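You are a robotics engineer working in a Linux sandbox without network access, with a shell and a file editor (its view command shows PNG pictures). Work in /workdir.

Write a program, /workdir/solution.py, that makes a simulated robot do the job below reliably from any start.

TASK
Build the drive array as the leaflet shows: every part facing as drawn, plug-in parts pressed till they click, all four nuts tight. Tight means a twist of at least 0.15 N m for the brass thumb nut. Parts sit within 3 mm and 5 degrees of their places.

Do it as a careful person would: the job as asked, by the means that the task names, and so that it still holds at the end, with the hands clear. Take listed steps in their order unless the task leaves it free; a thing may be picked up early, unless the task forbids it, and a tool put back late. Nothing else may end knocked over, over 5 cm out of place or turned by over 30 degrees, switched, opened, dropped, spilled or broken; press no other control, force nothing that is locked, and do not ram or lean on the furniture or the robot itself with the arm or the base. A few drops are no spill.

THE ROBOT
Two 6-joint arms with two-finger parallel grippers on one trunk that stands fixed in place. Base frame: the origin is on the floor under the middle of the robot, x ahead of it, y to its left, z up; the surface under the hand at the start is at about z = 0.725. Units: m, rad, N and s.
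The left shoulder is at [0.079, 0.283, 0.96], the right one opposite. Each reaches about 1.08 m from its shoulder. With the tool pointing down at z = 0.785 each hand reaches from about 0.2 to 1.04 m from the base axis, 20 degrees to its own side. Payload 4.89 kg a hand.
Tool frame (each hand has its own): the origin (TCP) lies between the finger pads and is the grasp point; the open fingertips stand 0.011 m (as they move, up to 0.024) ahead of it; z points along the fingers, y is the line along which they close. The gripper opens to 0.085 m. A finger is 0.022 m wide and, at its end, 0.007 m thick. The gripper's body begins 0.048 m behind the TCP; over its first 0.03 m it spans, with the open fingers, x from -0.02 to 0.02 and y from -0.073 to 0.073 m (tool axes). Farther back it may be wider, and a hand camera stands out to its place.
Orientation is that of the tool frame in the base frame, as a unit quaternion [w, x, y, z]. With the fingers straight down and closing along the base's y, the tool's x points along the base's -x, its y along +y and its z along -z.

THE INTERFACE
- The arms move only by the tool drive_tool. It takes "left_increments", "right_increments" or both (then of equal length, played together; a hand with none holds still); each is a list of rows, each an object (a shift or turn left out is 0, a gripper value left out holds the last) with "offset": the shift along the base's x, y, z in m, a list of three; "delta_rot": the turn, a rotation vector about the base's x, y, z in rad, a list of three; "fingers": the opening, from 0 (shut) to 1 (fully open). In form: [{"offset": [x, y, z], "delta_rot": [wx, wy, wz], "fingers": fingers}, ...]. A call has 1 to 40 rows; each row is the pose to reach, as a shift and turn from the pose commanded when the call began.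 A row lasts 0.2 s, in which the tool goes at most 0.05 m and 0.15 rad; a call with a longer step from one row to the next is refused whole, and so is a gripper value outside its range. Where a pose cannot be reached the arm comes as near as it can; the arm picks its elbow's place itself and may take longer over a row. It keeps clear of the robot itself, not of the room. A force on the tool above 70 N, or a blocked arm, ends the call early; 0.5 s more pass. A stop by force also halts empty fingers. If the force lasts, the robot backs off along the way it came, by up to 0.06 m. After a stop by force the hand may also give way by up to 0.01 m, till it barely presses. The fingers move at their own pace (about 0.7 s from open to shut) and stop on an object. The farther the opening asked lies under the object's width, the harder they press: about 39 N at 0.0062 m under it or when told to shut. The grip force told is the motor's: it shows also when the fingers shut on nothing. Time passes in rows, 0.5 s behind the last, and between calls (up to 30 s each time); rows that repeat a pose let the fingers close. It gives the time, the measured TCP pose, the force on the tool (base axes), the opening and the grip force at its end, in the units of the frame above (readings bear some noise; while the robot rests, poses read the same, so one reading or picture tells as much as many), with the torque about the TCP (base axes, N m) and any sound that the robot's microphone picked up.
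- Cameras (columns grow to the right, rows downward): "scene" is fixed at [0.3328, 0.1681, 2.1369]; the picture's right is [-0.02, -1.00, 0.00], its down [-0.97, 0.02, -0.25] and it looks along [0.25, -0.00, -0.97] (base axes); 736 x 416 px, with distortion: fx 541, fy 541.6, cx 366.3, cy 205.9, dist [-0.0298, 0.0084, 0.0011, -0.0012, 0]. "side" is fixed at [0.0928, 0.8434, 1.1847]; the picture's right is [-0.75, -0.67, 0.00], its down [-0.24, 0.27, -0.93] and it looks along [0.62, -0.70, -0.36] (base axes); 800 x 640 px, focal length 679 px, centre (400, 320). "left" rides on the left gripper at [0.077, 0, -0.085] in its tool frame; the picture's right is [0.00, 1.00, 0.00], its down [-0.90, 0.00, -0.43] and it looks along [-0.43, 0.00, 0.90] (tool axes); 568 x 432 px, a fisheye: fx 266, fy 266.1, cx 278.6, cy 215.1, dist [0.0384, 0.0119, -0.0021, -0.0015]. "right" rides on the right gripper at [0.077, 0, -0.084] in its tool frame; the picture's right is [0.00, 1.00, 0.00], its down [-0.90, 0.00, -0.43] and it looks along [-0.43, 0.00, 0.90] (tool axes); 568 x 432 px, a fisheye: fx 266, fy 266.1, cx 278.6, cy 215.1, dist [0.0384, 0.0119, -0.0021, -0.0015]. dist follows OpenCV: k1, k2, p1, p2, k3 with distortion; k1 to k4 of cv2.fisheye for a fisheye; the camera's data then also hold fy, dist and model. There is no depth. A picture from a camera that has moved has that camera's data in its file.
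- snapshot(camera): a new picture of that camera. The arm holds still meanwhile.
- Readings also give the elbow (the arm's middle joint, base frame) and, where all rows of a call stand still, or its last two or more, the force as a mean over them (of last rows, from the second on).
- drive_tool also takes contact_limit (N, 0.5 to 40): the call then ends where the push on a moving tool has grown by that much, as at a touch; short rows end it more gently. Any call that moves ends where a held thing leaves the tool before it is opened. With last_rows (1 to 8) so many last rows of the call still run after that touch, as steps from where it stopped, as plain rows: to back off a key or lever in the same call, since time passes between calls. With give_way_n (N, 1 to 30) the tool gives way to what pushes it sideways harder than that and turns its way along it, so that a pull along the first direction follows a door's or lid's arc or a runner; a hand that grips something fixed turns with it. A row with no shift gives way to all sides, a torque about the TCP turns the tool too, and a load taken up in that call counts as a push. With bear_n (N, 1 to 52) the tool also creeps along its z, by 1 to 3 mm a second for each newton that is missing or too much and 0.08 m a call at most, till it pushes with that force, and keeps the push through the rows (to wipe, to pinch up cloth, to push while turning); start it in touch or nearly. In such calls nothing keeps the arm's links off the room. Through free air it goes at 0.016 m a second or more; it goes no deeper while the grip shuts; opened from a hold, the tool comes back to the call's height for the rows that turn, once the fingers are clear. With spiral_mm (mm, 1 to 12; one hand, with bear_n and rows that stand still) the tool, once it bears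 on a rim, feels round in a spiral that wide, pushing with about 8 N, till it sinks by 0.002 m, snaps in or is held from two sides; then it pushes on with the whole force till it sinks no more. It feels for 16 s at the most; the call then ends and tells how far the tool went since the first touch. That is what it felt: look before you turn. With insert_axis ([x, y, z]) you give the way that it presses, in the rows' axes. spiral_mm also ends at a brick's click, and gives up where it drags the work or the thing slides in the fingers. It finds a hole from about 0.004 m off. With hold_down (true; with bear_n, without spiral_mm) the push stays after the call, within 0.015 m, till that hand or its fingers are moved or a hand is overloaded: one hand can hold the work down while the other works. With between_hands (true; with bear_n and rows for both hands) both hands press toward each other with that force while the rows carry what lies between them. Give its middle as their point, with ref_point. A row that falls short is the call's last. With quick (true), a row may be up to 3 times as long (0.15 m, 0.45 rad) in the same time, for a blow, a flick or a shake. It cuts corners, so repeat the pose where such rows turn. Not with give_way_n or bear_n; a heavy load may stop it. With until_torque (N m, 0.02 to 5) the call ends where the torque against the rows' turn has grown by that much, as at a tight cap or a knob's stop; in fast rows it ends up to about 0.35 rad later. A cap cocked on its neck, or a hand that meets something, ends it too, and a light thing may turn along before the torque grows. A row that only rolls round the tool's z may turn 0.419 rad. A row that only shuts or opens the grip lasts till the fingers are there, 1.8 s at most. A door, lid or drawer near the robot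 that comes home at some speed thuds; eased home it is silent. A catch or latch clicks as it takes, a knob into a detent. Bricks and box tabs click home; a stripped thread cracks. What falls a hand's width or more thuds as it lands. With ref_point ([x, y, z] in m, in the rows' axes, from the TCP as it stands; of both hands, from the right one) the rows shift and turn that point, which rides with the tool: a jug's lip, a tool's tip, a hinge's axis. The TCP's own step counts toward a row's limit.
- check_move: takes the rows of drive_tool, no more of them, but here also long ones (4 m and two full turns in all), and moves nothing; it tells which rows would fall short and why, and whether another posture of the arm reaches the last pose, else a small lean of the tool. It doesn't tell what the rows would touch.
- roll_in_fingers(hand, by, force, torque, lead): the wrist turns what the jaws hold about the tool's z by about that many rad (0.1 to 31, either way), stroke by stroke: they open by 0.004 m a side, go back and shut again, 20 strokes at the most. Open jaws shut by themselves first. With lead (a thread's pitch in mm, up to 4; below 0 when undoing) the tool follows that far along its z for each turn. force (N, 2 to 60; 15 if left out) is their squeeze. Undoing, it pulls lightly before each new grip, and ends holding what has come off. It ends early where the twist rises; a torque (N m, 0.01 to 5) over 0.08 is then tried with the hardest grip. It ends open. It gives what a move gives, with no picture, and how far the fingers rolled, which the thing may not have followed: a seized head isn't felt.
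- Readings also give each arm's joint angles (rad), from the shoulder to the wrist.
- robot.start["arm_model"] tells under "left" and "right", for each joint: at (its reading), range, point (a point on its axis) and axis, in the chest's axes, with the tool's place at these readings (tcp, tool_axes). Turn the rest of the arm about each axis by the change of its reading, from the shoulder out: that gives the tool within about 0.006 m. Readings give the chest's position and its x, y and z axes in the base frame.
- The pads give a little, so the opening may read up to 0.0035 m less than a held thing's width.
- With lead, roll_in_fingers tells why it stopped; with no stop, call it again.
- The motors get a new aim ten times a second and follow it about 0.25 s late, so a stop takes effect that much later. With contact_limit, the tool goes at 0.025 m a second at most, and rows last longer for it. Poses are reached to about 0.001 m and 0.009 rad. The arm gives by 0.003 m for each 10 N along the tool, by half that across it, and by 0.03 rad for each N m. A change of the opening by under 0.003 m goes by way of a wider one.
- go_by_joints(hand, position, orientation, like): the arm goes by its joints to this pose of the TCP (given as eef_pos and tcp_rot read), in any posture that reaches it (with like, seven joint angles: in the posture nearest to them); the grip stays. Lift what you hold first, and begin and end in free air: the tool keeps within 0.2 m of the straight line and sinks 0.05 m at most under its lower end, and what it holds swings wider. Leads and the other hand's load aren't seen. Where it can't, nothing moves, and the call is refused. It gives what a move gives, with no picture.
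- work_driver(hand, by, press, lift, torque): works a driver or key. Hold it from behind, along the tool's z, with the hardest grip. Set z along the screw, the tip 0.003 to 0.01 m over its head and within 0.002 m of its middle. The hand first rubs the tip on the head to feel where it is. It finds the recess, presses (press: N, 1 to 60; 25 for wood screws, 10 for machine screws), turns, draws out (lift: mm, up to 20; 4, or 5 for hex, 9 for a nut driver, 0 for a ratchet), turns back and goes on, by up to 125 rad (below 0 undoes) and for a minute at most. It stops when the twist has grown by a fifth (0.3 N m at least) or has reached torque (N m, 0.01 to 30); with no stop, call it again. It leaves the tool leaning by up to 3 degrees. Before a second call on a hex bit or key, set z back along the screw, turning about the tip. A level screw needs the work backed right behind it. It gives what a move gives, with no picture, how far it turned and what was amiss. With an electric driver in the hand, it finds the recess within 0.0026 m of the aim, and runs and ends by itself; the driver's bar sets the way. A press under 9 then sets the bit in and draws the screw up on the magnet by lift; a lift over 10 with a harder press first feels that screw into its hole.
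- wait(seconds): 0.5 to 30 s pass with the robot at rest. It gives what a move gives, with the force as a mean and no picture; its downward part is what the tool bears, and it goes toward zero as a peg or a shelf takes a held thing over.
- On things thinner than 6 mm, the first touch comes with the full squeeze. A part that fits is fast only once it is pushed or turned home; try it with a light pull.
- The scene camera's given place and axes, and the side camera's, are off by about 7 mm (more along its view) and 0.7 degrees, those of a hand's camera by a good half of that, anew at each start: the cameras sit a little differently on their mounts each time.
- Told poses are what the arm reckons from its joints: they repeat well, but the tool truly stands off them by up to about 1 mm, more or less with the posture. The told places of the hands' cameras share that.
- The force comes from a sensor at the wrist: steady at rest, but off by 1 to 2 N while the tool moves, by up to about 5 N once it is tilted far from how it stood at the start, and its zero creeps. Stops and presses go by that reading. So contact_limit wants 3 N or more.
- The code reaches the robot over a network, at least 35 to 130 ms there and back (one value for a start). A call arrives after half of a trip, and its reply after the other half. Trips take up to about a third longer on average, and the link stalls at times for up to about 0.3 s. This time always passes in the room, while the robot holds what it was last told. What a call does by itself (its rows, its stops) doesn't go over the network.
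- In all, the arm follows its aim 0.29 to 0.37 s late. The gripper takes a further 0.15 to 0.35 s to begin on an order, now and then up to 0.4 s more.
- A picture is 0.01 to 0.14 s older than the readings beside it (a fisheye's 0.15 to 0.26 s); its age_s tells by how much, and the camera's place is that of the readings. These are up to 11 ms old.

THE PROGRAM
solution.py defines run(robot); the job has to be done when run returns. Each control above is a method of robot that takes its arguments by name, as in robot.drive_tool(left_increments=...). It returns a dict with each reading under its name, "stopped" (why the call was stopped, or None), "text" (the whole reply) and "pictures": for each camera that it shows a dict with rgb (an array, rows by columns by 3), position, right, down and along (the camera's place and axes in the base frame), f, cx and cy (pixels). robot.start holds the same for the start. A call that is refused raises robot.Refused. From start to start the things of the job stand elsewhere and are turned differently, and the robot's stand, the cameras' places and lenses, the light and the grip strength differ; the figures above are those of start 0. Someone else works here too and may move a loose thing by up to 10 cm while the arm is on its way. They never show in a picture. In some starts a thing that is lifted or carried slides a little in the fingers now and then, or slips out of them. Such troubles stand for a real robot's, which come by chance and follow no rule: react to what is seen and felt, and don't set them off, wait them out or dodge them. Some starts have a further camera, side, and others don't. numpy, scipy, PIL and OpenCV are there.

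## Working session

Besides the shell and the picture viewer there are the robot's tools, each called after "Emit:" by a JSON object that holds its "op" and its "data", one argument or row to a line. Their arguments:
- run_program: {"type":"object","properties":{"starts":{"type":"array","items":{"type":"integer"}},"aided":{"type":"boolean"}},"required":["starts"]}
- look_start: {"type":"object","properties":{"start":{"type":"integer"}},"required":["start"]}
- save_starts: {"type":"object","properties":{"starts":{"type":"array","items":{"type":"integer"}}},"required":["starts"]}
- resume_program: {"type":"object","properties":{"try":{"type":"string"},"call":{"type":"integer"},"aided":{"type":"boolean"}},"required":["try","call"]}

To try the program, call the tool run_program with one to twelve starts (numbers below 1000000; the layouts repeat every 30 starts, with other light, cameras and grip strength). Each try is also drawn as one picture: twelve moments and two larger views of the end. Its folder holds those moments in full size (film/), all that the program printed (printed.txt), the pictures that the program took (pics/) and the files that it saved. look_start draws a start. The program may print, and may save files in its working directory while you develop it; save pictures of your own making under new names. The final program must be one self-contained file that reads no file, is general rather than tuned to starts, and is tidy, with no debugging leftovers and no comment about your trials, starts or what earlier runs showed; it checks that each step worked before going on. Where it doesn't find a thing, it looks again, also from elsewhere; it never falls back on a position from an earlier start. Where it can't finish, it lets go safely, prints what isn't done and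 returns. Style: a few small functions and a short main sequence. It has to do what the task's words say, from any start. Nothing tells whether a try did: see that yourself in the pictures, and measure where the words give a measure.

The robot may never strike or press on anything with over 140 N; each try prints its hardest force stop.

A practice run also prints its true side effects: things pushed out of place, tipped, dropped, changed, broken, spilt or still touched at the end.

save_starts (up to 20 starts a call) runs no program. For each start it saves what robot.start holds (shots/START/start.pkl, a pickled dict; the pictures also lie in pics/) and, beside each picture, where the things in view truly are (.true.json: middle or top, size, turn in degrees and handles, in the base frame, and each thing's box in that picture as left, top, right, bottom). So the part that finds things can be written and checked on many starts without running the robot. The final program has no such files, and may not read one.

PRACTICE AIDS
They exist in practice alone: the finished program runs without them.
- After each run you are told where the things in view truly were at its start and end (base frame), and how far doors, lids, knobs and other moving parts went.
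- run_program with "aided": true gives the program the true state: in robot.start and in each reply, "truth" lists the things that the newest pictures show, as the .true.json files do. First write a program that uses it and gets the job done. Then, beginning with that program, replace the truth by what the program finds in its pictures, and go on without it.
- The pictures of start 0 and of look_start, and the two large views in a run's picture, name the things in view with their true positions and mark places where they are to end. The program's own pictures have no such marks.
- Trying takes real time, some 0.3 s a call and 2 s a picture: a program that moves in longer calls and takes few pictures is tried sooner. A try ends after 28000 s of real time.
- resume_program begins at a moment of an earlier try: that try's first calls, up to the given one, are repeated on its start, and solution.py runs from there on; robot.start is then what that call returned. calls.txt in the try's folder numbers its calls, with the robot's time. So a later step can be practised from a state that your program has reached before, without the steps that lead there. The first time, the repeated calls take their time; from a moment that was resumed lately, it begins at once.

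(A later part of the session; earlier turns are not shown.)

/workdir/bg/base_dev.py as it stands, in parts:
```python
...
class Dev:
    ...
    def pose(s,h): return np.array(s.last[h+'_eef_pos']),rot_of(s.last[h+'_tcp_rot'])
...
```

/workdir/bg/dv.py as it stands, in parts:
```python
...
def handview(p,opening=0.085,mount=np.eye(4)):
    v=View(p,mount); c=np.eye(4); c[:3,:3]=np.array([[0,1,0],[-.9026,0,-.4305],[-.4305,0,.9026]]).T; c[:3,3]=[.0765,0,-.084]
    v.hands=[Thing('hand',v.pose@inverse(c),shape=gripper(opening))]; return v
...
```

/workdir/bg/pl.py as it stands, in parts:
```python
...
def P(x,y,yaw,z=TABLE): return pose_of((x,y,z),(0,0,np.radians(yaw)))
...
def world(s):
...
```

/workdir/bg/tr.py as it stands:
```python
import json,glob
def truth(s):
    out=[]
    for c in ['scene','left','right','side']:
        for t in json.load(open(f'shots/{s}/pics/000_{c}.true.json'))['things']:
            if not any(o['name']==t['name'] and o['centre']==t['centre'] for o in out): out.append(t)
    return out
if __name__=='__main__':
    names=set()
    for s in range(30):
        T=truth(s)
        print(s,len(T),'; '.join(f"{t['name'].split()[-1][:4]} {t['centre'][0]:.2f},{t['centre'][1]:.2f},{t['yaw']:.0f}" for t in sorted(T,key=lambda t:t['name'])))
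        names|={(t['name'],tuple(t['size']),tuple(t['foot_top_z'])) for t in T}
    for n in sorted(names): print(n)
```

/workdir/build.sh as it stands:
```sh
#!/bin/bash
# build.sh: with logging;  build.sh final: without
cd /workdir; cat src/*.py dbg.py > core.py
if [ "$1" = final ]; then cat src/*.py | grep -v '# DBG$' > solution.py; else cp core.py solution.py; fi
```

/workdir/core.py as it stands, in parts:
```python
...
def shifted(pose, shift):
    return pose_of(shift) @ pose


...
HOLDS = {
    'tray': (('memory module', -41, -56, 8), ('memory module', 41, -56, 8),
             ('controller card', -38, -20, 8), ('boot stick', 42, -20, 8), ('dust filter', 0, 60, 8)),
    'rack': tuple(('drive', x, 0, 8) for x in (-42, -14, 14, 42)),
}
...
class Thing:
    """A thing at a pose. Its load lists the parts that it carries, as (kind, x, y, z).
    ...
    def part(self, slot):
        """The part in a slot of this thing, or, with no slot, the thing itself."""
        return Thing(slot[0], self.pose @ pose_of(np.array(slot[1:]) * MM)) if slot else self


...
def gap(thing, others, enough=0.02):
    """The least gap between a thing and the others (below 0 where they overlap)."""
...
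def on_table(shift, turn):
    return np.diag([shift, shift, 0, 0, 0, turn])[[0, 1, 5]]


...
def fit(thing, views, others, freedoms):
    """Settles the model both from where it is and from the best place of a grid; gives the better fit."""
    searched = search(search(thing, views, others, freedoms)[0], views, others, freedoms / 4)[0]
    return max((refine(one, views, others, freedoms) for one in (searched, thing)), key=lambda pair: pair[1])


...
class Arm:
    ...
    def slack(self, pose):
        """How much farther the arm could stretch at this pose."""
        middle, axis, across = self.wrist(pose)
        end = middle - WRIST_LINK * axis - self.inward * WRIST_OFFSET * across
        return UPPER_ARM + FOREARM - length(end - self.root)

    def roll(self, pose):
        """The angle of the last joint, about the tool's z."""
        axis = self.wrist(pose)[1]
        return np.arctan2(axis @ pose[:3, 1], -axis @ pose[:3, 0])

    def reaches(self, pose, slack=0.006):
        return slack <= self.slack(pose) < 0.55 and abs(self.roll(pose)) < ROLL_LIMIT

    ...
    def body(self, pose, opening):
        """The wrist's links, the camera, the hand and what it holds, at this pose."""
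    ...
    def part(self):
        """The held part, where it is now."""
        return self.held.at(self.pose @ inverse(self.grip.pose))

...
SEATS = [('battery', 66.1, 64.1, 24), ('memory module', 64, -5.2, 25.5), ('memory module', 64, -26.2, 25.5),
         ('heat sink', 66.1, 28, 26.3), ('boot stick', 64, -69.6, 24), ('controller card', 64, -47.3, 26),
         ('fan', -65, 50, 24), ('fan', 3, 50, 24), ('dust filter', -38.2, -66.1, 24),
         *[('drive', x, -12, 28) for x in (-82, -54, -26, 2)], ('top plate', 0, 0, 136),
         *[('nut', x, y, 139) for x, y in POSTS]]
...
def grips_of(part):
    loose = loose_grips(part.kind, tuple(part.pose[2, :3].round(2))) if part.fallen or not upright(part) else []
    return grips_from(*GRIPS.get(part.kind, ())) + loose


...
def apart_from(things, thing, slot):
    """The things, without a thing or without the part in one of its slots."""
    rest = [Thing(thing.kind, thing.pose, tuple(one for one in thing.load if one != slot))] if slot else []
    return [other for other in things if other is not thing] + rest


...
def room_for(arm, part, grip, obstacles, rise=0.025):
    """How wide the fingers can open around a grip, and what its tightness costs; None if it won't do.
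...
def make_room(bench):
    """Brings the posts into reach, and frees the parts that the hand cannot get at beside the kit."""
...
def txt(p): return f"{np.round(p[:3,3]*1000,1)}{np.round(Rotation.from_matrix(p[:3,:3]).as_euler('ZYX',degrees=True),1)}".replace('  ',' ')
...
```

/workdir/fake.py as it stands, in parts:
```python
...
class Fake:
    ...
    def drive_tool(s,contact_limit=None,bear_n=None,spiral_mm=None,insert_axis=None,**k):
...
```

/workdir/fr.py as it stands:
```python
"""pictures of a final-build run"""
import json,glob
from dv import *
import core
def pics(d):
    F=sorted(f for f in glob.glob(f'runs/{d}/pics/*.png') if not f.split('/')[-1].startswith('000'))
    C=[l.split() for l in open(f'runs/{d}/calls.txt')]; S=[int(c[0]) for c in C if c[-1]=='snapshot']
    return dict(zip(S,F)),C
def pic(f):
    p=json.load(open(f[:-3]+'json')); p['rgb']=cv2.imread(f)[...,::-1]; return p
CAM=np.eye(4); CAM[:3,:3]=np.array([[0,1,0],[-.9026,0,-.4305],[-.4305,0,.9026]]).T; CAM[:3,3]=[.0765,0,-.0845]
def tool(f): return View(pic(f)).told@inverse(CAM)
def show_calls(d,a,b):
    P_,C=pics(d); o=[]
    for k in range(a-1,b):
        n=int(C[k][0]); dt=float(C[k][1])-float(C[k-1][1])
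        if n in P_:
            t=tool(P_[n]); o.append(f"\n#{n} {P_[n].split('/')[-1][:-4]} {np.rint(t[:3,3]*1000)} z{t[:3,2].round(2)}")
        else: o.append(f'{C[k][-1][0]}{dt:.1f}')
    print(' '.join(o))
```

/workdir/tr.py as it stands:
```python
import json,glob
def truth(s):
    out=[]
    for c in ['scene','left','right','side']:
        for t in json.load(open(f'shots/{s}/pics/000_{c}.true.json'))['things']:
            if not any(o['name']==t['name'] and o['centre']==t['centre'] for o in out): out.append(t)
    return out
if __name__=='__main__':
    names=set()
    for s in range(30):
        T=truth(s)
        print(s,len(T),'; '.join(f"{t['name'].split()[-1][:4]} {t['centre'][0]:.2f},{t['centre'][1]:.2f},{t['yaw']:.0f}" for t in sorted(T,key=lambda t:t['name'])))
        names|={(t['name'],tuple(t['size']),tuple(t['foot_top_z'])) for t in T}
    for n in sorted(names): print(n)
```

View /workdir/runs/019_start293/pics/205_left.png

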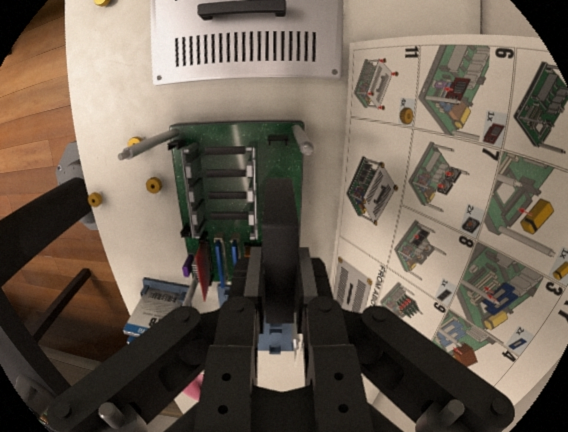

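```bash
cd /workdir && for r in 017_start226 014_start158 017_start223 018_start255; do echo == $r; grep -A16 "===== ('controller" runs/$r/notes.txt | cut -c1-260; done
```

```text
== 017_start226
#180 ===== ('controller card', 64, -47.3, 26) right tilt 0.2 width 0.0016 0.0196 0.0126 0.37
#182 locate tray [ 894.9 -223.2 725. ][-96.5  0.  0. ] 62,86 0.57 by [0.3 0.1 0. ][0.4 0. 0. ]
#184 locate tray [ 894.8 -222.9 725. ][-96.5  0.  0. ] 58,86 0.52 by [-0.2 -0.1 0. ][-0. 0. 0.]
#186   shut [ 877.8 -197.6 798.8][ -96.5 -11.2 -179.7] F [ 0.7 -0.1 -1. ] open 1.7 grip 14.4 
#189 locate base [797.3 50.6 725. ][-89.7  0.  0. ] 71,62 0.56 by [ 0.5 -0.3 0. ][0.1 0. 0. ]
#189    in hand [-5.3 0.  3.3][-0.  0.6 0. ] 0.51 
#191 locate base [797.5 50.7 725. ][-89.7  0.  0. ] 67,61 0.48 by [-0.1 0.1 0. ][-0. 0. 0.]
#191    in hand [-3.4 0. -4.4][ 0. -2.5 -0. ] 0.62 
#192   over rel [-0.1 -0.5 34.5][ 0.1 -0.4 0. ] F [ 1.3  0.2 -1. ] open 1.7 grip 14.4 
#193   touch rel [ 0.6 0.5 12.6][0.1 0.2 0.2] F [-0.1 -0.3 -3.3] open 1.7 grip 14.4 CONTACT11
#194 !! drive_tool the right tool went since the first touch: [0.0002, -0.0007, -0.0059] | stopped in row 3 (right hand): it sank and bears again, or is held from two sides; the commanded pose is now the measured one
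#194   spiral rel [0.8 0.2 5.9][ 0.1 0.7 -0.2] F [ 0.   0.2 -1. ] open 1.7 grip 14.5 the right tool went since the first touch: [0.0002, -0.0007, -0.0059] | stopped in row 3 (right hand): it sank and bears again, or is held from two sides; the commanded pose i
#198   poke rel [0. 0. 1.] [-4.1 -1.  28.5] 
#200    seated [1.1 0.6 2.5][ 0.2 -0.1 -0.5] 0.69 0.52 
#200 ===== ('fan', -65, 50, 24) right tilt 0.4 width 0.015 0.033 0.026 0.62
#207 locate fan [ 713.3 -275.6 725. ][159.8 -0.  0. ] 95,90 0.9 by [-0.9 -0.4 0. ][0.9 0. 0. ]
#209 locate fan [ 713.4 -275.3 725. ][159.8 -0.  0. ] 90,92 0.88 by [-0.1 -0.3 0. ][0.1 0. 0. ]
== 014_start158
#147 ===== ('controller card', 64, -47.3, 26) left tilt 0.2 width 0.0016 0.0196 0.0126 0.38
#149 locate tray [855.4 -18.3 725. ][-92.  0.  0.] 74,85 0.68 by [-0.4 0.3 0. ][-0.1 0.  0. ]
#151 locate tray [855.4 -18.5 725. ][-91.9  0.  0. ] 71,83 0.61 by [ 0.2 -0.  0. ][0. 0. 0.]
#153   shut [836.9  5.2 798.7][ 88.1 11.5 180. ] F [ 0.3 -1.  -0.7] open 1.6 grip 13.7 
#156 locate base [815.8 201. 725. ][-89.8  0.  0. ] 72,63 0.57 by [-0.5 -0.1 0. ][0.1 0. 0. ]
#156    in hand [-10.8 -0.  5. ][0. 2.2 0. ] 0.49 true [ 1.  -0.2 -9.1] 0 tilt 1
#158 locate base [815.9 200.9 725. ][-89.9  0.  0. ] 66,64 0.46 by [0. 0.1 0. ][-0.1 0.  0. ]
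#158    in hand [-1.7 0.  1.7][-0.  0.3 -0. ] 0.56 true [ 1.5 -0.3 -9.2] 1 tilt 0
#159   over rel [-0.5 0.2 34.7][ 0. -0.2 0.2] F [ 0.4 -0.9  0.2] open 1.6 grip 13.5 
#160   touch rel [ 0.3 -0.1 20.2][ 0.1 0.2 -0.1] F [-0.4 -0.2 -3.4] open 1.6 grip 14.1 CONTACT8
#161   spiral rel [ 1.1 2.8 10.2][ 0.7 0.4 -0.2] F [-5.1  3.   6.5] open 2.0 grip 13.4 the left tool went since the first touch: [0.0021, -0.0006, -0.005]
#165   poke rel [0.  0.  0.4] [-8.1  3.5 31.9] 
#167    seated [0.6 0.8 0.5][0.2 0.2 0.1] 0.56 0.53 true [ 1.8 -0.4  1. ] -0 tilt 3
#167 ===== ('fan', -65, 50, 24) left tilt 0 width 0.015 0.026 0.026 0.37
#175 locate fan [ 702.7 -187.9 725. ][173.6  0.  -0. ] 97,80 0.85 by [-0.3 -1.  0. ][-0.2 0. -0. ]
#177 locate fan [ 702.7 -188.  725. ][173.6  0.  -0. ] 98,80 0.89 by [ 0.  0.1 -0. ][-0. -0. -0.]
#179   shut [ 702.9 -188.  793.8][ -6.3  0.3 179.8] F [-0.1 -0.4  0.2] open 14.8 grip 19.6 
== 017_start223
#170 ===== ('controller card', 64, -47.3, 26) right tilt 0.2 width 0.0016 0.0196 0.0126 0.37
#172 locate tray [ 851.4 -131.9 725. ][-91.4  0.  0. ] 54,88 0.51 by [-0.4 0.1 0. ][0.4 0. 0. ]
#174 locate tray [ 851.3 -132.  725. ][-91.4  0.  0. ] 53,87 0.46 by [ 0.1 -0.1 0. ][-0. 0. 0.]
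#176   shut [ 831.9 -108.6 798.6][ -91.3 -11.4 -179.9] F [ 0.2  0.7 -0.7] open 1.6 grip 37.2 
#179 locate base [775.7 100.9 725. ][-89.5  0.  0. ] 75,62 0.6 by [-0.2 -0.6 0. ][0. 0. 0.]
#179    in hand [-0.2 0.  0.3][-0.  0.1 0. ] 0.9 
#181 locate base [775.9 101.1 725. ][-89.5  0.  0. ] 68,60 0.46 by [-0.2 0.2 0. ][-0. 0. 0.]
#181    in hand [-0.2 0.  0.3][0. 0.2 0. ] 0.86 
#182   over rel [-0.3 -0.7 34.9][-0.1 -0. -0. ] F [ 0.3 -1.  -0.3] open 1.6 grip 36.6 
#183   touch rel [ 1.4 0.1 12.4][ 0.3 -0.3 0. ] F [ 0.2 -0.3 -4.4] open 1.6 grip 37.2 CONTACT11
#184 !! drive_tool the right tool went since the first touch: [0.0006, -0.0014, -0.0059] | stopped in row 3 (right hand): it sank and bears again, or is held from two sides; the commanded pose is now the measured one
#184   spiral rel [ 1.2 -0.2 5.7][ 0.4 1. -0.4] F [-1.6 -0.3  1. ] open 1.6 grip 36.8 the right tool went since the first touch: [0.0006, -0.0014, -0.0059] | stopped in row 3 (right hand): it sank and bears again, or is held from two sides; the commanded pose 
#188   poke rel [ 0.   0.  -2.1] [-3.   0.4 25.8] snap
#190    seated [1.5 0.1 2.6][-0.1 -0.4 -0.1] 0.71 0.57 
#190 ===== ('fan', -65, 50, 24) left tilt 0 width 0.015 0.033 0.026 0.47
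#198 locate fan [ 669.2 -232.1 725. ][-60.4 -0.  -0. ] 99,86 0.93 by [ 0.3 0.3 -0. ][ 1. -0. 0.]
#200 locate fan [ 669.3 -232.1 725. ][-60.4 -0.  -0. ] 99,86 0.93 by [0. 0.1 0. ][ 0.1 0. -0. ]
== 018_start255
#167 ===== ('controller card', 64, -47.3, 26) left tilt 0.2 width 0.0016 0.0196 0.0126 0.38
#169 locate tray [838.8 25.8 725. ][-81.4  0.  0. ] 74,88 0.69 by [-0.6 0.1 0. ][-0.1 0.  0. ]
#171 locate tray [838.5 25.9 725. ][-81.2  0.  0. ] 68,88 0.59 by [-0.2 -0.3 0. ][0.2 0. 0. ]
#173   shut [814.8 45.5 798.8][ 99.  11.5 -180. ] F [-1.   0.3  0.7] open 1.6 grip 27.4 
#174 !! drive_tool stopped in row 6 (left hand): the held thing left the tool; the commanded pose is now the measured one
#174 Trouble: the controller card slipped out of the fingers 
#183 guess controller card [812.9 59.3 733. ][-80.7  0.  0. ] 63,56 0.46850221254072066
#183 found controller card [812.9 60.4 733. ][-81.2  0.  0. ]  
#183 ===== ('controller card', 64, -47.3, 26) left tilt 0.2 width 0.0016 0.0196 0.0126 0.38
#185 locate tray [838.5 25.9 725. ][-81.2  0.  0. ] 70,88 0.66 by [-0.  0.1 0. ][0. 0. 0.]
#187 locate tray [838.2 25.9 725. ][-81.  0.  0.] 67,88 0.59 by [-0. -0.3 0. ][0.2 0. 0. ]
#189   shut [815.  45.6 799.2][ 98.9 11.4 179.9] F [-0.6  0.1  0.7] open 1.6 grip 26.9 
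#192 locate base [815.7 251.9 725. ][-90.  0.  0.] 72,60 0.56 by [-0.6 -0.2 0. ][0.1 0. 0. ]
#192    in hand [ 8.5 0. -1.6][ 0. -1. 0.] 0.76 
#194 locate base [815.8 251.8 725. ][-90.  0.  0.] 68,62 0.49 by [0.1 0.1 0. ][-0. 0. 0.]
#194    in hand [ 7.9 0. -0.4][ 0. -0.9 -0. ] 0.33 
#195   over rel [-0.1 -0.2 34.2][ 0.4 -0.4 0.2] F [-1.4  0.2  0.5] open 1.6 grip 27.4 
#196   touch rel [ 0.1 -0.2 12.4][-0.2 0.  0. ] F [-0.8  0.2 -0.5] open 1.6 grip 26.4 CONTACT11
#197 !! drive_tool the left tool went since the first touch: [0.0003, -0.0008, -0.0065] | stopped in row 3 (left hand): it sank and bears again, or is held from two sides; the commanded pose is now the measured one
#197   spiral rel [-0.1 -0.  5.8][-0.  0.8 -0.4] F [-1.3 -0.2  1.5] open 1.6 grip 27.3 the left tool went since the first touch: [0.0003, -0.0008, -0.0065] | stopped in row 3 (left hand): it sank and bears again, or is held from two sides; the commanded pose i
#201   poke rel [ 0.   0.  -2.4] [-3.8 -0.3 28.1] snap
#203    seated [ 0.9 -0.2 0.7][ 0.2 -0.1 -0.3] 0.43 0.34 
#203 ===== ('fan', -65, 50, 24) left tilt 0 width 0.015 0.033 0.026 0.22
#210 locate fan [ 658.8 -143.9 725. ][-148.6  -0.   0. ] 96,90 0.9 by [-0.8 -0.1 0. ][-0.8 0.  0. ]
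#212 locate fan [ 658.7 -143.7 725. ][-148.5  -0.   0. ] 93,92 0.91 by [-0. -0.2 0. ][0.2 0. 0. ]
```

```bash
cd /workdir && cat src/c_vision.py | sed -n 1,220p | grep -n "def \|class " ; grep -n "def " src/c_xfind.py; cat dv.py | head -50
```

```text
4:class View:
7:    def __init__(self, picture, mount=None, hands=()):
23:    def eye(self):
26:    def distort(self, flat):
34:    def project(self, points):
43:    def rays(self, pixels):
51:    def inside(self, pixels):
55:    def colours(self, pixels):
59:    def shows(self, points):
64:    def meets(self, rays, things):
78:    def expects(self, points, things):
86:class Edges:
89:    def __init__(self, view, thing, others):
104:    def offsets(self, pose):
107:    def profile(self, pose, span):
115:    def nearest(self, pose, span):
127:def visible_edges(thing, views, others):
131:def moved(thing, freedoms, amounts):
137:def slopes(thing, seen, freedoms):
144:def search(thing, views, others, freedoms):
159:def weighted_step(slope, offsets, strengths, sofar):
169:def refine(thing, views, others, freedoms):
184:def on_table(shift, turn):
188:def any_way(shift, turn):
192:def fit(thing, views, others, freedoms):
198:def calibrate(views, thing, others):
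211:    def misses(amounts):
16:def spots_in(thing, count, margin=0.0):
20:def table_grid(centre, reach, cell, height=0.0):
25:def tone(colours):
31:def likeness(seen, colour, behind):
39:def agreement(thing, views, others):
50:def in_sight(thing, view, others):
56:def bare(places, radius, views, others):
69:def standing_out(kind, views, others, grid, cell):
80:def patches(thing, views, others, centre, reach):
91:def placed(thing, middle, turn):
95:def stood(thing, place, turn):
100:def askew(thing):
105:def settled(thing):
112:def tumbling(thing, shift, turn):
117:def best_views(thing, views, others):
124:def slid(thing, views, others):
145:def facing(thing, views, others, lead):
157:def finned(sink, views):
167:def judged(thing, views, others, freedoms, lead=0.0):
184:def plausible(thing, views, others):
195:def colour_gauge(view, others, place, reach):
205:    def gain(thing, worst):
216:def climbed(things, merit, random):
231:def tumbled(thing, place, views, others):
239:    def merit(one, worst):
242:    def strewn(middle, scatter, lean, count):
255:def find_at(thing, place, views, others):
273:def find_all(thing, count, views, others, centre, reach):
291:def find_leaflet(base, views, offsets):
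from core import *
import pickle, show
def overlay(view,things,others=(),s=3,pad=25,box=None):
    im=cv2.resize(show.gam((view.image[...,::-1]*215).clip(0,255),.65),None,fx=s,fy=s,interpolation=cv2.INTER_CUBIC); P=[]
    for t in things:
        e=Edges(view,t,[o for o in [*things,*others] if o is not t])
        if not len(e.local): continue
        px=view.project(carry(t.pose,e.local)); off,st=e.nearest(t.pose,3); P.append(px)
        for p,o,q in zip(px,off,st): cv2.circle(im,tuple(np.rint((p+.5)*s-.5).astype(int)),1 if s>2 else 0,(0,255,255) if abs(o)<1.2 and q>.35 else (0,0,255),-1)
    if box is None:
        P=np.vstack(P) if P else np.array([[0,0],[568,432]]); box=(*np.maximum(P.min(0)-pad,0),*(P.max(0)+pad))
    x0,y0,x1,y1=[int(v*s) for v in box]; im=im[y0:y1,x0:x1]
    return np.ascontiguousarray(im[::-1,::-1] if view.fisheye else im)
def handview(p,opening=0.085,mount=np.eye(4)):
    v=View(p,mount); c=np.eye(4); c[:3,:3]=np.array([[0,1,0],[-.9026,0,-.4305],[-.4305,0,.9026]]).T; c[:3,3]=[.0765,0,-.084]
    v.hands=[Thing('hand',v.pose@inverse(c),shape=gripper(opening))]; return v
def P(x,y,yaw,z=TABLE): return pose_of((x,y,z),(0,0,np.radians(yaw)))
def txt(t): 
    r=Rotation.from_matrix(t.pose[:3,:3]).as_euler('ZYX',degrees=True)
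    return f"{t.kind} {np.round(t.pose[:3,3]*1000,1)} {np.round(r,2)}"
def runview(p):
    v=View(p,p['mount'],[Thing('hand',p['tool'],shape=gripper(round(p['opening'],3)))]); return v
def runthings(p): return [Thing(*t) for t in p['things']]
def raw(view,thing,s=3,pad=15,g=.65):
    c=carry(thing.pose,thing.model.middle+np.array(list(itertools.product((-.5,.5),repeat=3)))*thing.model.size); px=view.project(c)
    x0,y0=np.maximum(px.min(0)-pad,0).astype(int); x1,y1=(px.max(0)+pad).astype(int)
    im=show.gam((view.image[y0:y1,x0:x1,::-1]*215).clip(0,255),g)
    return np.ascontiguousarray(cv2.resize(im,None,fx=s,fy=s,interpolation=cv2.INTER_CUBIC)[::-1,::-1])
```

```bash
cd /workdir && cat > exp7.py <<'E'
import numpy as np
def run(robot):
    def show(label,r):
        e=' | '.join(l for l in r['text'].split('\n') if not l.startswith(('left','right','chest','time_s')))
        print(label,np.round(np.array(r['left_eef_pos'])*1000,1),np.round(r['left_tcp_rot'],3),r['left_wrist_force'],r['left_torque'],e[:200])
        return 'snap' in r['text']
    def truth():
        r=robot.snapshot(camera='left')
        for t in r.get('truth') or []:
            if 'card' in t['name'] or 'base' in t['name'] or 'board' in t['name'] or 'array' in t['name']: print('   ',t['name'],t['centre'],t['yaw'],t['tilt'])
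    def go(label,offs,**k):
        return show(label,robot.drive_tool(left_increments=[{'offset':[float(v)/1000 for v in o]} for o in offs],**k))
    show('start',robot.start); truth()
    s=go('poke',[(0,0,-z) for z in np.linspace(0,41,22)[1:]],contact_limit=35); truth()
    if not s:
        for x in (1.5,1.5,-3,-1.5,-1.5,3):
            s=go(f'rock {x}',[(x/2,0,0),(x,0,0)])
            if s: break
        truth()
    if not s:
        for y in (2,-4,2):
            s=go(f'rock y {y}',[(0,y/2,0),(0,y,0)])
            if s: break
        truth()
    if not s:
        for z in (4,4,4):
            s=go(f'harder {z}',[(0,0,-z/2),(0,0,-z)])
            if s: break
        truth()
    go('rise',[(0,0,15),(0,0,30),(0,0,45),(0,0,60)]); truth()
E
cp exp7.py solution.py
```

```text
(no output)
```

Emit:
{"op": "resume_program", "data": {
  "try": "019_start293",
  "call": 156,
  "aided": true
}}

```text
start 293: the program ran to its end; ended at 435 s after 10 calls; force stops 0; side effects: none; picture: runs/020_start293/film.png
truly, at the start (base frame, m): cooling fan middle [0.999, -0.196, 0.755], turned -175.0 degrees; cooling fan middle [0.703, -0.175, 0.755], turned -21.0 degrees; dust filter middle [0.9, -0.024, 0.761], turned -91.0 degrees; top plate middle [0.825, 0.445, 0.739], turned 0.0 degrees; backup battery middle [0.669, 0.184, 0.735], turned 148.0 degrees; memory module middle [0.785, 0.02, 0.748], turned -91.0 degrees; memory module middle [0.783, -0.062, 0.748], turned -91.0 degrees; copper heat sink middle [0.652, 0.361, 0.737], turned -165.0 degrees; boot stick middle [0.819, -0.064, 0.753], turned -91.0 degrees; controller card middle [0.818, 0.016, 0.76], turned -91.0 degrees; array drive middle [0.674, 0.043, 0.783], turned -98.0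 degrees; array drive middle [0.67, 0.015, 0.783], turned -98.0 degrees; array drive middle [0.666, -0.012, 0.783], turned -98.0 degrees; array drive middle [0.662, -0.04, 0.783], turned -98.0 degrees; brass thumb nut middle [0.643, 0.493, 0.732], turned -157.0 degrees; brass thumb nut middle [0.68, 0.292, 0.732], turned 6.0 degrees
truly, at the end (base frame, m): cooling fan middle [0.999, -0.196, 0.755], turned -175.0 degrees; cooling fan middle [0.703, -0.175, 0.755], turned -21.0 degrees; dust filter middle [0.899, -0.024, 0.761], turned -92.0 degrees; top plate middle [0.825, 0.445, 0.739], turned 0.0 degrees; backup battery middle [0.879, 0.133, 0.759], turned -90.0 degrees; memory module middle [0.81, 0.136, 0.766], turned -90.0 degrees; memory module middle [0.789, 0.136, 0.766], turned -90.0 degrees; copper heat sink middle [0.843, 0.134, 0.763], turned -90.0 degrees; boot stick middle [0.746, 0.136, 0.77], turned -90.0 degrees; controller card middle [0.765, 0.136, 0.778], turned -90.0 degrees; array drive middle [0.674, 0.043, 0.783], turned -98.0 degrees; array drive middle [0.67, 0.015, 0.783], turned -98.0 degrees; array drive middle [0.666, -0.012, 0.783], turned -98.0 degrees; array drive middle [0.662, -0.04, 0.783], turned -98.0 degrees; brass thumb nut middle [0.643, 0.493, 0.732], turned -157.0 degrees; brass thumb nut middle [0.68, 0.292, 0.732], turned 6.0 degrees
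start [768.9 135.7 854.2] [ 0.    -0.003  1.     0.   ] [-0.2, 0.3, 0.2] [-0.03, -0.01, 0.0] 
    controller card [0.765, 0.135, 0.783] -90.0 3
    array drive [0.674, 0.043, 0.783] -98.0 0
    array drive [0.67, 0.015, 0.783] -98.0 0
    array drive [0.666, -0.012, 0.783] -98.0 0
    array drive [0.662, -0.04, 0.783] -98.0 0
poke [771.2 136.4 830.7] [ 0.008 -0.004  1.     0.001] [-2.4, 4.5, 32.6] [0.04, 0.02, -0.06] 
    controller card [0.766, 0.135, 0.781] -90.0 6
    array drive [0.674, 0.043, 0.783] -98.0 0
    array drive [0.67, 0.015, 0.783] -98.0 0
    array drive [0.666, -0.012, 0.783] -98.0 0
    array drive [0.662, -0.04, 0.783] -98.0 0
rock 1.5 [771.4 136.4 830.4] [ 0.004 -0.003  1.     0.002] [-8.0, 6.0, 33.0] [0.09, 0.07, -0.01] 
rock 1.5 [771.7 136.4 830.3] [ 0.003 -0.003  1.     0.002] [-10.8, 5.7, 33.3] [0.09, 0.17, 0.0] 
rock -3 [770.7 136.5 830.3] [ 0.006 -0.003  1.     0.001] [-4.0, 4.7, 31.9] [0.08, 0.05, -0.02] 
rock -1.5 [769.5 136.3 828.2] [ 0.005 -0.003  1.     0.001] [-3.6, 3.8, 27.9] [0.11, 0.07, -0.04] heard: snap
    controller card [0.765, 0.135, 0.778] -90.0 3
    array drive [0.674, 0.043, 0.783] -98.0 0
    array drive [0.67, 0.015, 0.783] -98.0 0
    array drive [0.666, -0.012, 0.783] -98.0 0
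    array drive [0.662, -0.04, 0.783] -98.0 0
rise [767.2 136.  873.2] [ 0.    -0.003  1.     0.   ] [-0.3, 0.6, -0.3] [-0.08, -0.05, -0.02] 
    controller card [0.765, 0.136, 0.778] -90.0 1
    array drive [0.674, 0.043, 0.783] -98.0 0
    array drive [0.67, 0.015, 0.783] -98.0 0
    array drive [0.666, -0.012, 0.783] -98.0 0
    array drive [0.662, -0.04, 0.783] -98.0 0
```

```bash
cd /workdir && export OMP_NUM_THREADS=1 OPENBLAS_NUM_THREADS=1; ./build.sh; cat pl.py; time python pl.py 28; python -c "
from fr import *
show_calls('019_start298',140,215)
"
```

```text
import core,sys,time,pickle
from core import *
from tr import truth
B={0:(.814,.148),1:(.828,.104),2:(.817,.026),3:(.826,.161),4:(.714,-.507),5:(.932,.088),6:(.875,.082),7:(.833,.154),8:(.817,.192),9:(.821,.047),10:(.831,.106),11:(.825,.202),12:(.815,.156),13:(.809,.102),14:(.815,.142),15:(.806,.243),16:(.882,.046),17:(.806,.154),18:(.815,.147),19:(.883,.053),20:(.818,.21),21:(.822,.147),22:(.803,.045),23:(.812,.195),24:(.811,.254),25:(.829,.15),26:(.808,.149),27:(.816,.161),28:(.916,.104),29:(.828,.029)}
def P(x,y,yaw,z=TABLE): return pose_of((x,y,z),(0,0,np.radians(yaw)))
class R: pass
def world(s):
    r=R(); r.start=pickle.load(open(f'shots/{s}/start.pkl','rb')); b=core._Bench(r); base=b.base
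    x,y=B[s]
    if s!=4: x=round((x-.815)/.05)*.05+.815; y=round(y/.05)*.05
    base.pose=P(x,y,-135 if s==4 else -90); b.things=[base,Thing('wall',base.pose),Thing('leaflet',base.pose@pose_of((0,.126,0),1.016*X)@pose_of(.15*Y))]; parts=[]
    for t in truth(s):
        kind=NAMES.get(t['name'],t['name'])
        if kind not in SOLIDS: continue
        p=P(*t['centre'][:2],t['yaw'],t['foot_top_z'][0])
        if kind=='fan' and t['tilt']>3:
            p=pose_of(t['centre'],np.radians(t['yaw'])*Z)@pose_of(turn=np.radians(t['tilt'])*(X*(-1) if t['tilt']>30 else Y))@pose_of(-.03*Z)
        if not any(q.kind==kind and length(q.pose[:3,3]-p[:3,3])<.005 for q in parts): parts.append(Thing(kind,p))
    for kind in HOLDS:
        if kind=='tray':
            q=next(p for p in parts if p.kind in('dust filter','boot stick')); sl=next(x for x in HOLDS[kind] if x[0]==q.kind); p=q.pose@pose_of(-np.array(sl[1:])*MM)
        else:
            d=[p for p in parts if p.kind=='drive']; p=d[0].pose.copy(); p[:3,3]=np.mean([q.pose[:3,3] for q in d],0)-.008*Z
        b.things.append(Thing(kind,p,HOLDS[kind]))
    b.things+=[p for p in parts if p.kind in LOOSE]; b.missing=[]
    b.arms=[a for a in b.arms if length(a.root-base.middle)<1.12]
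    g=table_grid((0,-.2),.4,.025,-TABLE).reshape(-1,3); b.spots=carry(base.pose,g[g[:,1]>-.2])
    return b
out=[]
def take(b,plan):
    b.arms.sort(key=lambda a:a is not plan.arm)
    if plan.slot: plan.thing.load=tuple(s for s in plan.thing.load if s!=plan.slot)
    else: b.things.remove(plan.thing)
def aside(b,plan):
    b.arms.sort(key=lambda a:a is not plan.arm); plan.thing.pose=plan.goal; out.append(f'[{plan.thing.kind[:3]}{plan.arm.side[0].upper()}{plan.cost:.1f}]')
core.put_aside=aside; core.note=lambda *a:None
def drag(bench,plan):
    thing=plan.thing; bench.arms.sort(key=lambda a:a is not plan.arm)
    sh=(plan.goal-thing.pose)[:3,3]; bench.slid[thing]+=sh; out.append(f'<{thing.kind}{np.rint(sh@thing.pose[:3,:2]*1000)}{plan.arm.side[0].upper()}{plan.cost:.1f}>'); thing.pose=plan.goal
core.drag=drag
def nolook(*a): raise Trouble('x')
core._Bench.look_from=nolook
if __name__=='__main__':
  for s in map(int,sys.argv[1:]):
    b=world(s); out.clear(); t0=time.time()
    make_room(b)
    for seat in SEATS:
        if not sources(b.things,seat[0]): out.append('-')
        else:
            try: q=plan_seat(b,seat); take(b,q); out.append(f'{seat[0][:2]}{q.arm.side[0].upper()}{q.cost:.1f}')
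            except Trouble: out.append(f'**{seat[0][:6]}**')
            if seat[0]!='nut':
                try: a,p=plan_press(b.arms,b.things,b.base.part(seat)); t=np.arccos(-p[2,2]); out[-1]+=f'/p{a.side[0]}{t:.1f}' if t>.01 or a is not b.arm else ''
                except Trouble: out[-1]+='/**p'
        b.base.load+=(seat,)
    print(s,f'{time.time()-t0:.0f}s',' '.join(out),flush=True)
28 14s [batL0.1] [heaL0.3] <base[  20. -130.]L0.0> [batL0.1] baL0.2/pl0.4 meR0.3 meR0.3 heL0.6 boR0.4/pr0.4 coR0.4 faR1.1/pl0.0 [fanR1.3] faR0.4/pl0.0 <tray[ -5. -35.]R0.4> duR1.0 drR0.5/pl0.0 drL0.8 drL0.6 drL0.3 toL0.1 nuL0.1 nuL0.1 - -
d1.3 d1.9 d2.9 
#143 173_right [758.  17. 946.] z[ 0.  0. -1.] d6.5 d0.9 
#146 176_right [758.  18. 831.] z[ 0.  0. -1.] d3.4 d2.4 d11.5 d1.2 d2.5 d4.8 d5.0 d2.3 d4.9 d3.0 
#157 189_left [710. 375. 923.] z[-0.  0. -1.] d1.8 
#159 191_left [709. 376. 798.] z[-0. -0. -1.] d2.7 d1.9 d1.9 d1.9 d3.1 
#165 198_left [806.  16. 933.] z[-0.  0. -1.] d6.9 d1.3 
#168 201_left [807.  14. 808.] z[ 0.01  0.   -1.  ] d4.1 d2.0 d1.7 d1.3 d2.5 d4.7 d4.5 
#176 210_right [ 911. -187.  925.] z[ 0.  0. -1.] d2.2 
#178 212_right [ 913. -186.  824.] z[-0. -0. -1.] d3.3 d1.3 d2.0 d3.3 
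#183 218_right [715.  18. 952.] z[-0.01  0.   -1.  ] d6.8 d1.2 
#186 221_right [715.  18. 831.] z[ 0.01 -0.01 -1.  ] d3.8 d2.1 d8.8 d1.5 d2.5 d4.7 d5.1 d0.9 
#195 231_left [ 910. -108.  920.] z[ 0.05 -0.72 -0.69] d2.1 
#197 233_left [ 910. -109.  830.] z[ 0.04 -0.71 -0.7 ] d4.2 d0.9 d2.5 d4.5 
#202 238_left [ 774. -119.  923.] z[-0.  0. -1.] d3.7 
#204 241_left [ 791. -100.  914.] z[-0. -0. -1.] d5.1 d4.1 
#207 244_left [842. -21. 914.] z[-0.  0. -1.] d8.5 d5.3 d5.1 
#211 248_left [ 909. -110.  915.] z[ 0.04 -0.71 -0.7 ] d2.0 
#213 251_left [ 909. -110.  831.] z[ 0.04 -0.72 -0.69] d3.2 d0.9
real	0m14.938s
user	0m13.798s
sys	0m0.255s
```

```bash
cd /workdir && export OMP_NUM_THREADS=1 OPENBLAS_NUM_THREADS=1; grep -h "=====" runs/01[4-8]_start*/notes.txt | sed -E 's/.*===== \(.([a-z ]+).*(left|right) tilt ([0-9.]+).*/\1 \3/' | sort | uniq -c; grep -l bumped runs/01[4-8]_start*/notes.txt; grep -h -B6 -A2 bumped runs/01[4-8]_start*/notes.txt | cut -c1-200 | head -60
```

```text
     52 battery 0
     36 boot stick 0
     10 boot stick 0.2
     48 controller card 0.2
    155 drive 0
     31 drive 0.2
     22 dust filter 0
     12 dust filter 0.2
     15 dust filter 0.4
     56 fan 0
     16 fan 0.2
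     16 fan 0.4
     12 fan 0.6
     45 heat sink 0
      4 heat sink 0.2
      1 heat sink 0.4
     94 memory module 0
      6 memory module 0.2
    185 nut 0
     40 top plate 0
      1 top plate 0.2
```

```bash
cd /workdir && export OMP_NUM_THREADS=1 OPENBLAS_NUM_THREADS=1; nproc; cat > t11.py <<'E'
from pl import *
import fr
b=world(28); make_room(b)
for t in b.things: print(t.kind,txt(t.pose))
P_,C=fr.pics('019_start298')
for n in (176,178,183,186,195,197,202,204,207):
    print(n,txt(fr.tool(P_[n])))
tray=next(t for t in b.things if t.kind=='tray')
V=[fr.handview(fr.pic(P_[n])) for n in (202,204,207)]
base=Thing('base',P(.785,.082,-90),tuple(SEATS[:5])); tray.load=(HOLDS['tray'][2],HOLDS['tray'][4])
s,sh=fit(base,V,[tray],on_table(.012,.08)); print(txt(s.pose),sh)
s,sh=fit(tray,V,[s],on_table(.015,.1)); print(txt(s.pose),sh)
E
python t11.py; grep -h "locate tray\|locate base\|slide\|clear" runs/017_start238/notes.txt | head -20
```

```text
1
base [785. 80. 725.][-90.  0.  0.]
wall [915. 100. 725.][-90.  0.  0.]
leaflet [1120.  100.  852.5][-90.  0.  58.2]
tray [ 929.1 -144.1 725. ][-87.  0.  0.]
rack [ 735.5 -123.  725. ][-89.  0.  0.]
fan [ 929. -224. 733.][-10.  0.  0.]
fan [1084. -207. 725.][94. 0. 0.]
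top plate [925. 345. 725.][0. 0. 0.]
battery [715. 300. 725.][0. 0. 0.]
heat sink [715. 400. 725.][-90.  0.  0.]
nut [861. 465. 725.][45. 0. 0.]
nut [768. 490. 725.][-178.  0.  0.]
176 [ 911.3 -186.7 924.9][ -86.6  0.2 -179.9]
178 [ 913.1 -186.5 823.9][-87.  -0.2 179.8]
183 [715.3 17.5 952.3][-9.000e+01 1.000e-01 1.795e+02]
186 [714.9 18.2 831. ][ -90.1  -0.3 -179.6]
195 [ 909.6 -107.6 919.9][ 93.2 46.2 179.6]
197 [ 909.6 -109.  830.4][ 93.2 45.6 179.7]
202 [ 774.1 -119.4 923.2][168.9 -0. 179.9]
204 [ 791.5 -100.1 913.6][-79.7 -0. 179.9]
207 [842.2 -21. 914.3][-7.100e+00 1.000e-01 -1.799e+02]
[787.6 80.8 725. ][-89.2  0.  0. ] 0.40490949665261594
[ 928.8 -142.5 725. ][-87.4  0.  0. ] 0.3482587064676617
#47 slide base [913.6 98.8 725. ][-89.9  0.  0. ]  [-0.13   -0.0203  0.    ]
#47 clear heat sink [785.5 216. 725. ][36.2 0.  0. ]  [ 714.5 -276.7 725. ][45. 0. 0.]
#58 clear battery [715. 223.1 725. ][128.3  0.  0. ]  [713. 373.3 725. ][0. 0. 0.]
#71 clear nut [755.8 89.1 725.1][20.6 0.  0. ]  [713.1 298.3 725.1][0. 0. 0.]
#84 locate base [914.4 99.1 725. ][-89.9  0.  0. ] 79,66 0.64 by [-0.3 0.8 0. ][-0.1 0.  0. ]
#86 locate base [914.4 99.1 725. ][-90.1  0.  0. ] 77,67 0.61 by [-0. 0. 0.][-0.1 0.  0. ]
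#93 locate base [783.9 80.1 725. ][-89.3  0.  0. ] 78,65 0.63 by [-1. -0.3 0. ][0.8 0. 0. ]
#115 locate base [783.6 79.5 725. ][-89.5  0.  0. ] 74,48 0.51 by [ 0.7 -0.3 0. ][-0.3 0.  0. ]
#118 locate base [783.7 79.7 725. ][-89.4  0.  0. ] 68,51 0.44 by [-0.3 0.1 0. ][0.1 0. 0. ]
#127 locate tray [ 929.2 -144.4 725. ][-86.5  0.  0. ] 68,86 0.63 by [-0.8 0.9 0. ][0.3 0. 0. ]
#129 locate tray [ 929.3 -144.4 725. ][-86.5  0.  0. ] 66,85 0.59 by [-0.  0.1 0. ][-0.1 0.  0. ]
#134 locate base [783.9 81. 725. ][-89.3  0.  0. ] 74,60 0.57 by [-1.3 0.2 0. ][0.2 0. 0. ]
#137 locate base [784.1 81.1 725. ][-89.1  0.  0. ] 69,59 0.48 by [-0.1 0.2 0. ][0.2 0. 0. ]
#148 locate tray [ 929.3 -144.2 725. ][-86.7  0.  0. ] 70,87 0.65 by [-0.2 -0.  0. ][-0.1 0.  0. ]
#150 locate tray [ 929.3 -144.1 725. ][-86.7  0.  0. ] 70,86 0.66 by [-0.1 0.1 0. ][0. 0. 0.]
#155 locate base [784.5 80.7 725. ][-89.3  0.  0. ] 73,63 0.58 by [0.4 0.4 0. ][-0.2 0.  0. ]
#158 locate base [784.6 80.8 725. ][-89.2  0.  0. ] 69,63 0.49 by [-0.1 0.1 0. ][0.1 0. 0. ]
#177 locate base [784.3 80.5 725. ][-89.2  0.  0. ] 81,64 0.65 by [ 0.3 -0.3 0. ][-0. 0. 0.]
#180 locate base [784.3 80.3 725. ][-89.2  0.  0. ] 72,65 0.47 by [ 0.2 -0.  0. ][0. 0. 0.]
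#187 locate tray [ 929.3 -144.3 725. ][-86.7  0.  0. ] 70,86 0.65 by [ 0.3 -0.  0. ][-0. 0. 0.]
```

```bash
cd /workdir && export OMP_NUM_THREADS=1 OPENBLAS_NUM_THREADS=1; cat > t12.py <<'E'
from pl import *
b=world(28); make_room(b)
tray=next(t for t in b.things if t.kind=='tray'); tray.load=(HOLDS['tray'][2],HOLDS['tray'][4])
b.base.load=tuple(SEATS[:5]); b.things=[t for t in b.things if t.kind not in('battery','heat sink')]
b.arms.sort(key=lambda a:a.side!='right')
slot=HOLDS['tray'][2]
for tp in (P(.9293,-.1443,-86.7),P(.9315,-.1445,-87),P(.933,-.1445,-87),P(.929,-.142,-87),P(.929,-.147,-87)):
    tray.pose=tp; b.base.pose=P(.7846,.082,-89.5)
    seated=b.base.part(SEATS[5]); part=tray.part(slot); obst=apart_from(b.things,tray,slot)
    print(txt(tp))
    for g in grips_of(part):
        for a in b.arms:
            s=room_for(a,part,g,obst); e=room_for(a,seated,g,obst,.028)
            if s and e: print('  ',a.side,g.slant,round(a.roll(part.pose@g.pose),2),s,e, 'slack',round(a.slack(shifted(part.pose@g.pose,.025*Z)),4))
for g in grips_of(part)[:8]:
    a=b.arms[0]; p=part.pose@g.pose
    print(g.slant,txt(p),a.reaches(p),round(a.roll(p),2),room_for(a,part,g,obst),room_for(a,seated,g,obst,.028),[ (o.kind,round(1000*min(gap(x,[o]) for x in a.body(p,.0086)),1)) for o in obst if min(gap(x,[o]) for x in a.body(p,.0086))<.01])
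E
python t12.py
```

```text
[ 929.3 -144.3 725. ][-86.7  0.  0. ]
   right 0.2 -1.38 (0.0196, 0) (0.0126, 0.15) slack 0.007
   right 0.2 1.76 (0.0196, 0) (0.0126, 0.15) slack 0.007
   left 0.8 -2.01 (0.0086, 0.3) (0.0086, 0.3) slack 0.0122
   left 0.8 1.14 (0.0086, 0.3) (0.0086, 0.3) slack 0.0122
[ 931.5 -144.5 725. ][-87.  0.  0.]
   left 0.8 -2.0 (0.0126, 0.15) (0.0086, 0.3) slack 0.0093
   left 0.8 1.14 (0.0126, 0.15) (0.0086, 0.3) slack 0.0093
[ 933. -144.5 725. ][-87.  0.  0.]
   left 0.8 -2.0 (0.0196, 0) (0.0086, 0.3) slack 0.0079
   left 0.8 1.15 (0.0196, 0) (0.0086, 0.3) slack 0.0079
[ 929. -142. 725.][-87.  0.  0.]
   right 0.2 -1.38 (0.0196, 0) (0.0126, 0.15) slack 0.006
   right 0.2 1.77 (0.0196, 0) (0.0126, 0.15) slack 0.006
   left 0.8 -1.99 (0.0086, 0.3) (0.0086, 0.3) slack 0.0127
   left 0.8 1.15 (0.0086, 0.3) (0.0086, 0.3) slack 0.0127
[ 929. -147. 725.][-87.  0.  0.]
   right 0.2 -1.38 (0.0196, 0) (0.0126, 0.15) slack 0.0079
   right 0.2 1.76 (0.0196, 0) (0.0126, 0.15) slack 0.0079
   left 0.8 -2.0 (0.0086, 0.3) (0.0086, 0.3) slack 0.0106
   left 0.8 1.14 (0.0086, 0.3) (0.0086, 0.3) slack 0.0106
0 [ 908.1 -130.1 799.3][ 93.  0. 180.] True 1.7 (0.0196, 0) None []
0 [ 908.1 -130.1 799.3][ -87.  0. -180.] True -1.44 (0.0196, 0) None []
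0.2 [ 908.3 -134.9 798.8][ 93. -11.5 180. ] True 1.64 (0.0196, 0) None []
0.2 [ 907.8 -125.3 798.8][ -87.  -11.5 -180. ] True -1.38 (0.0196, 0) (0.0126, 0.15) []
0.2 [ 907.8 -125.3 798.8][ 93.  11.5 180. ] True 1.76 (0.0196, 0) (0.0126, 0.15) []
0.2 [ 908.3 -134.9 798.8][ -87.  11.5 -180. ] True -1.5 (0.0196, 0) None []
0.4 [ 908.6 -139.5 797.4][ 93. -22.9 180. ] True 1.58 (0.0196, 0) None []
0.4 [ 907.6 -120.6 797.4][-87. -22.9 180. ] False -1.31 None (0.0126, 0.15) []
```

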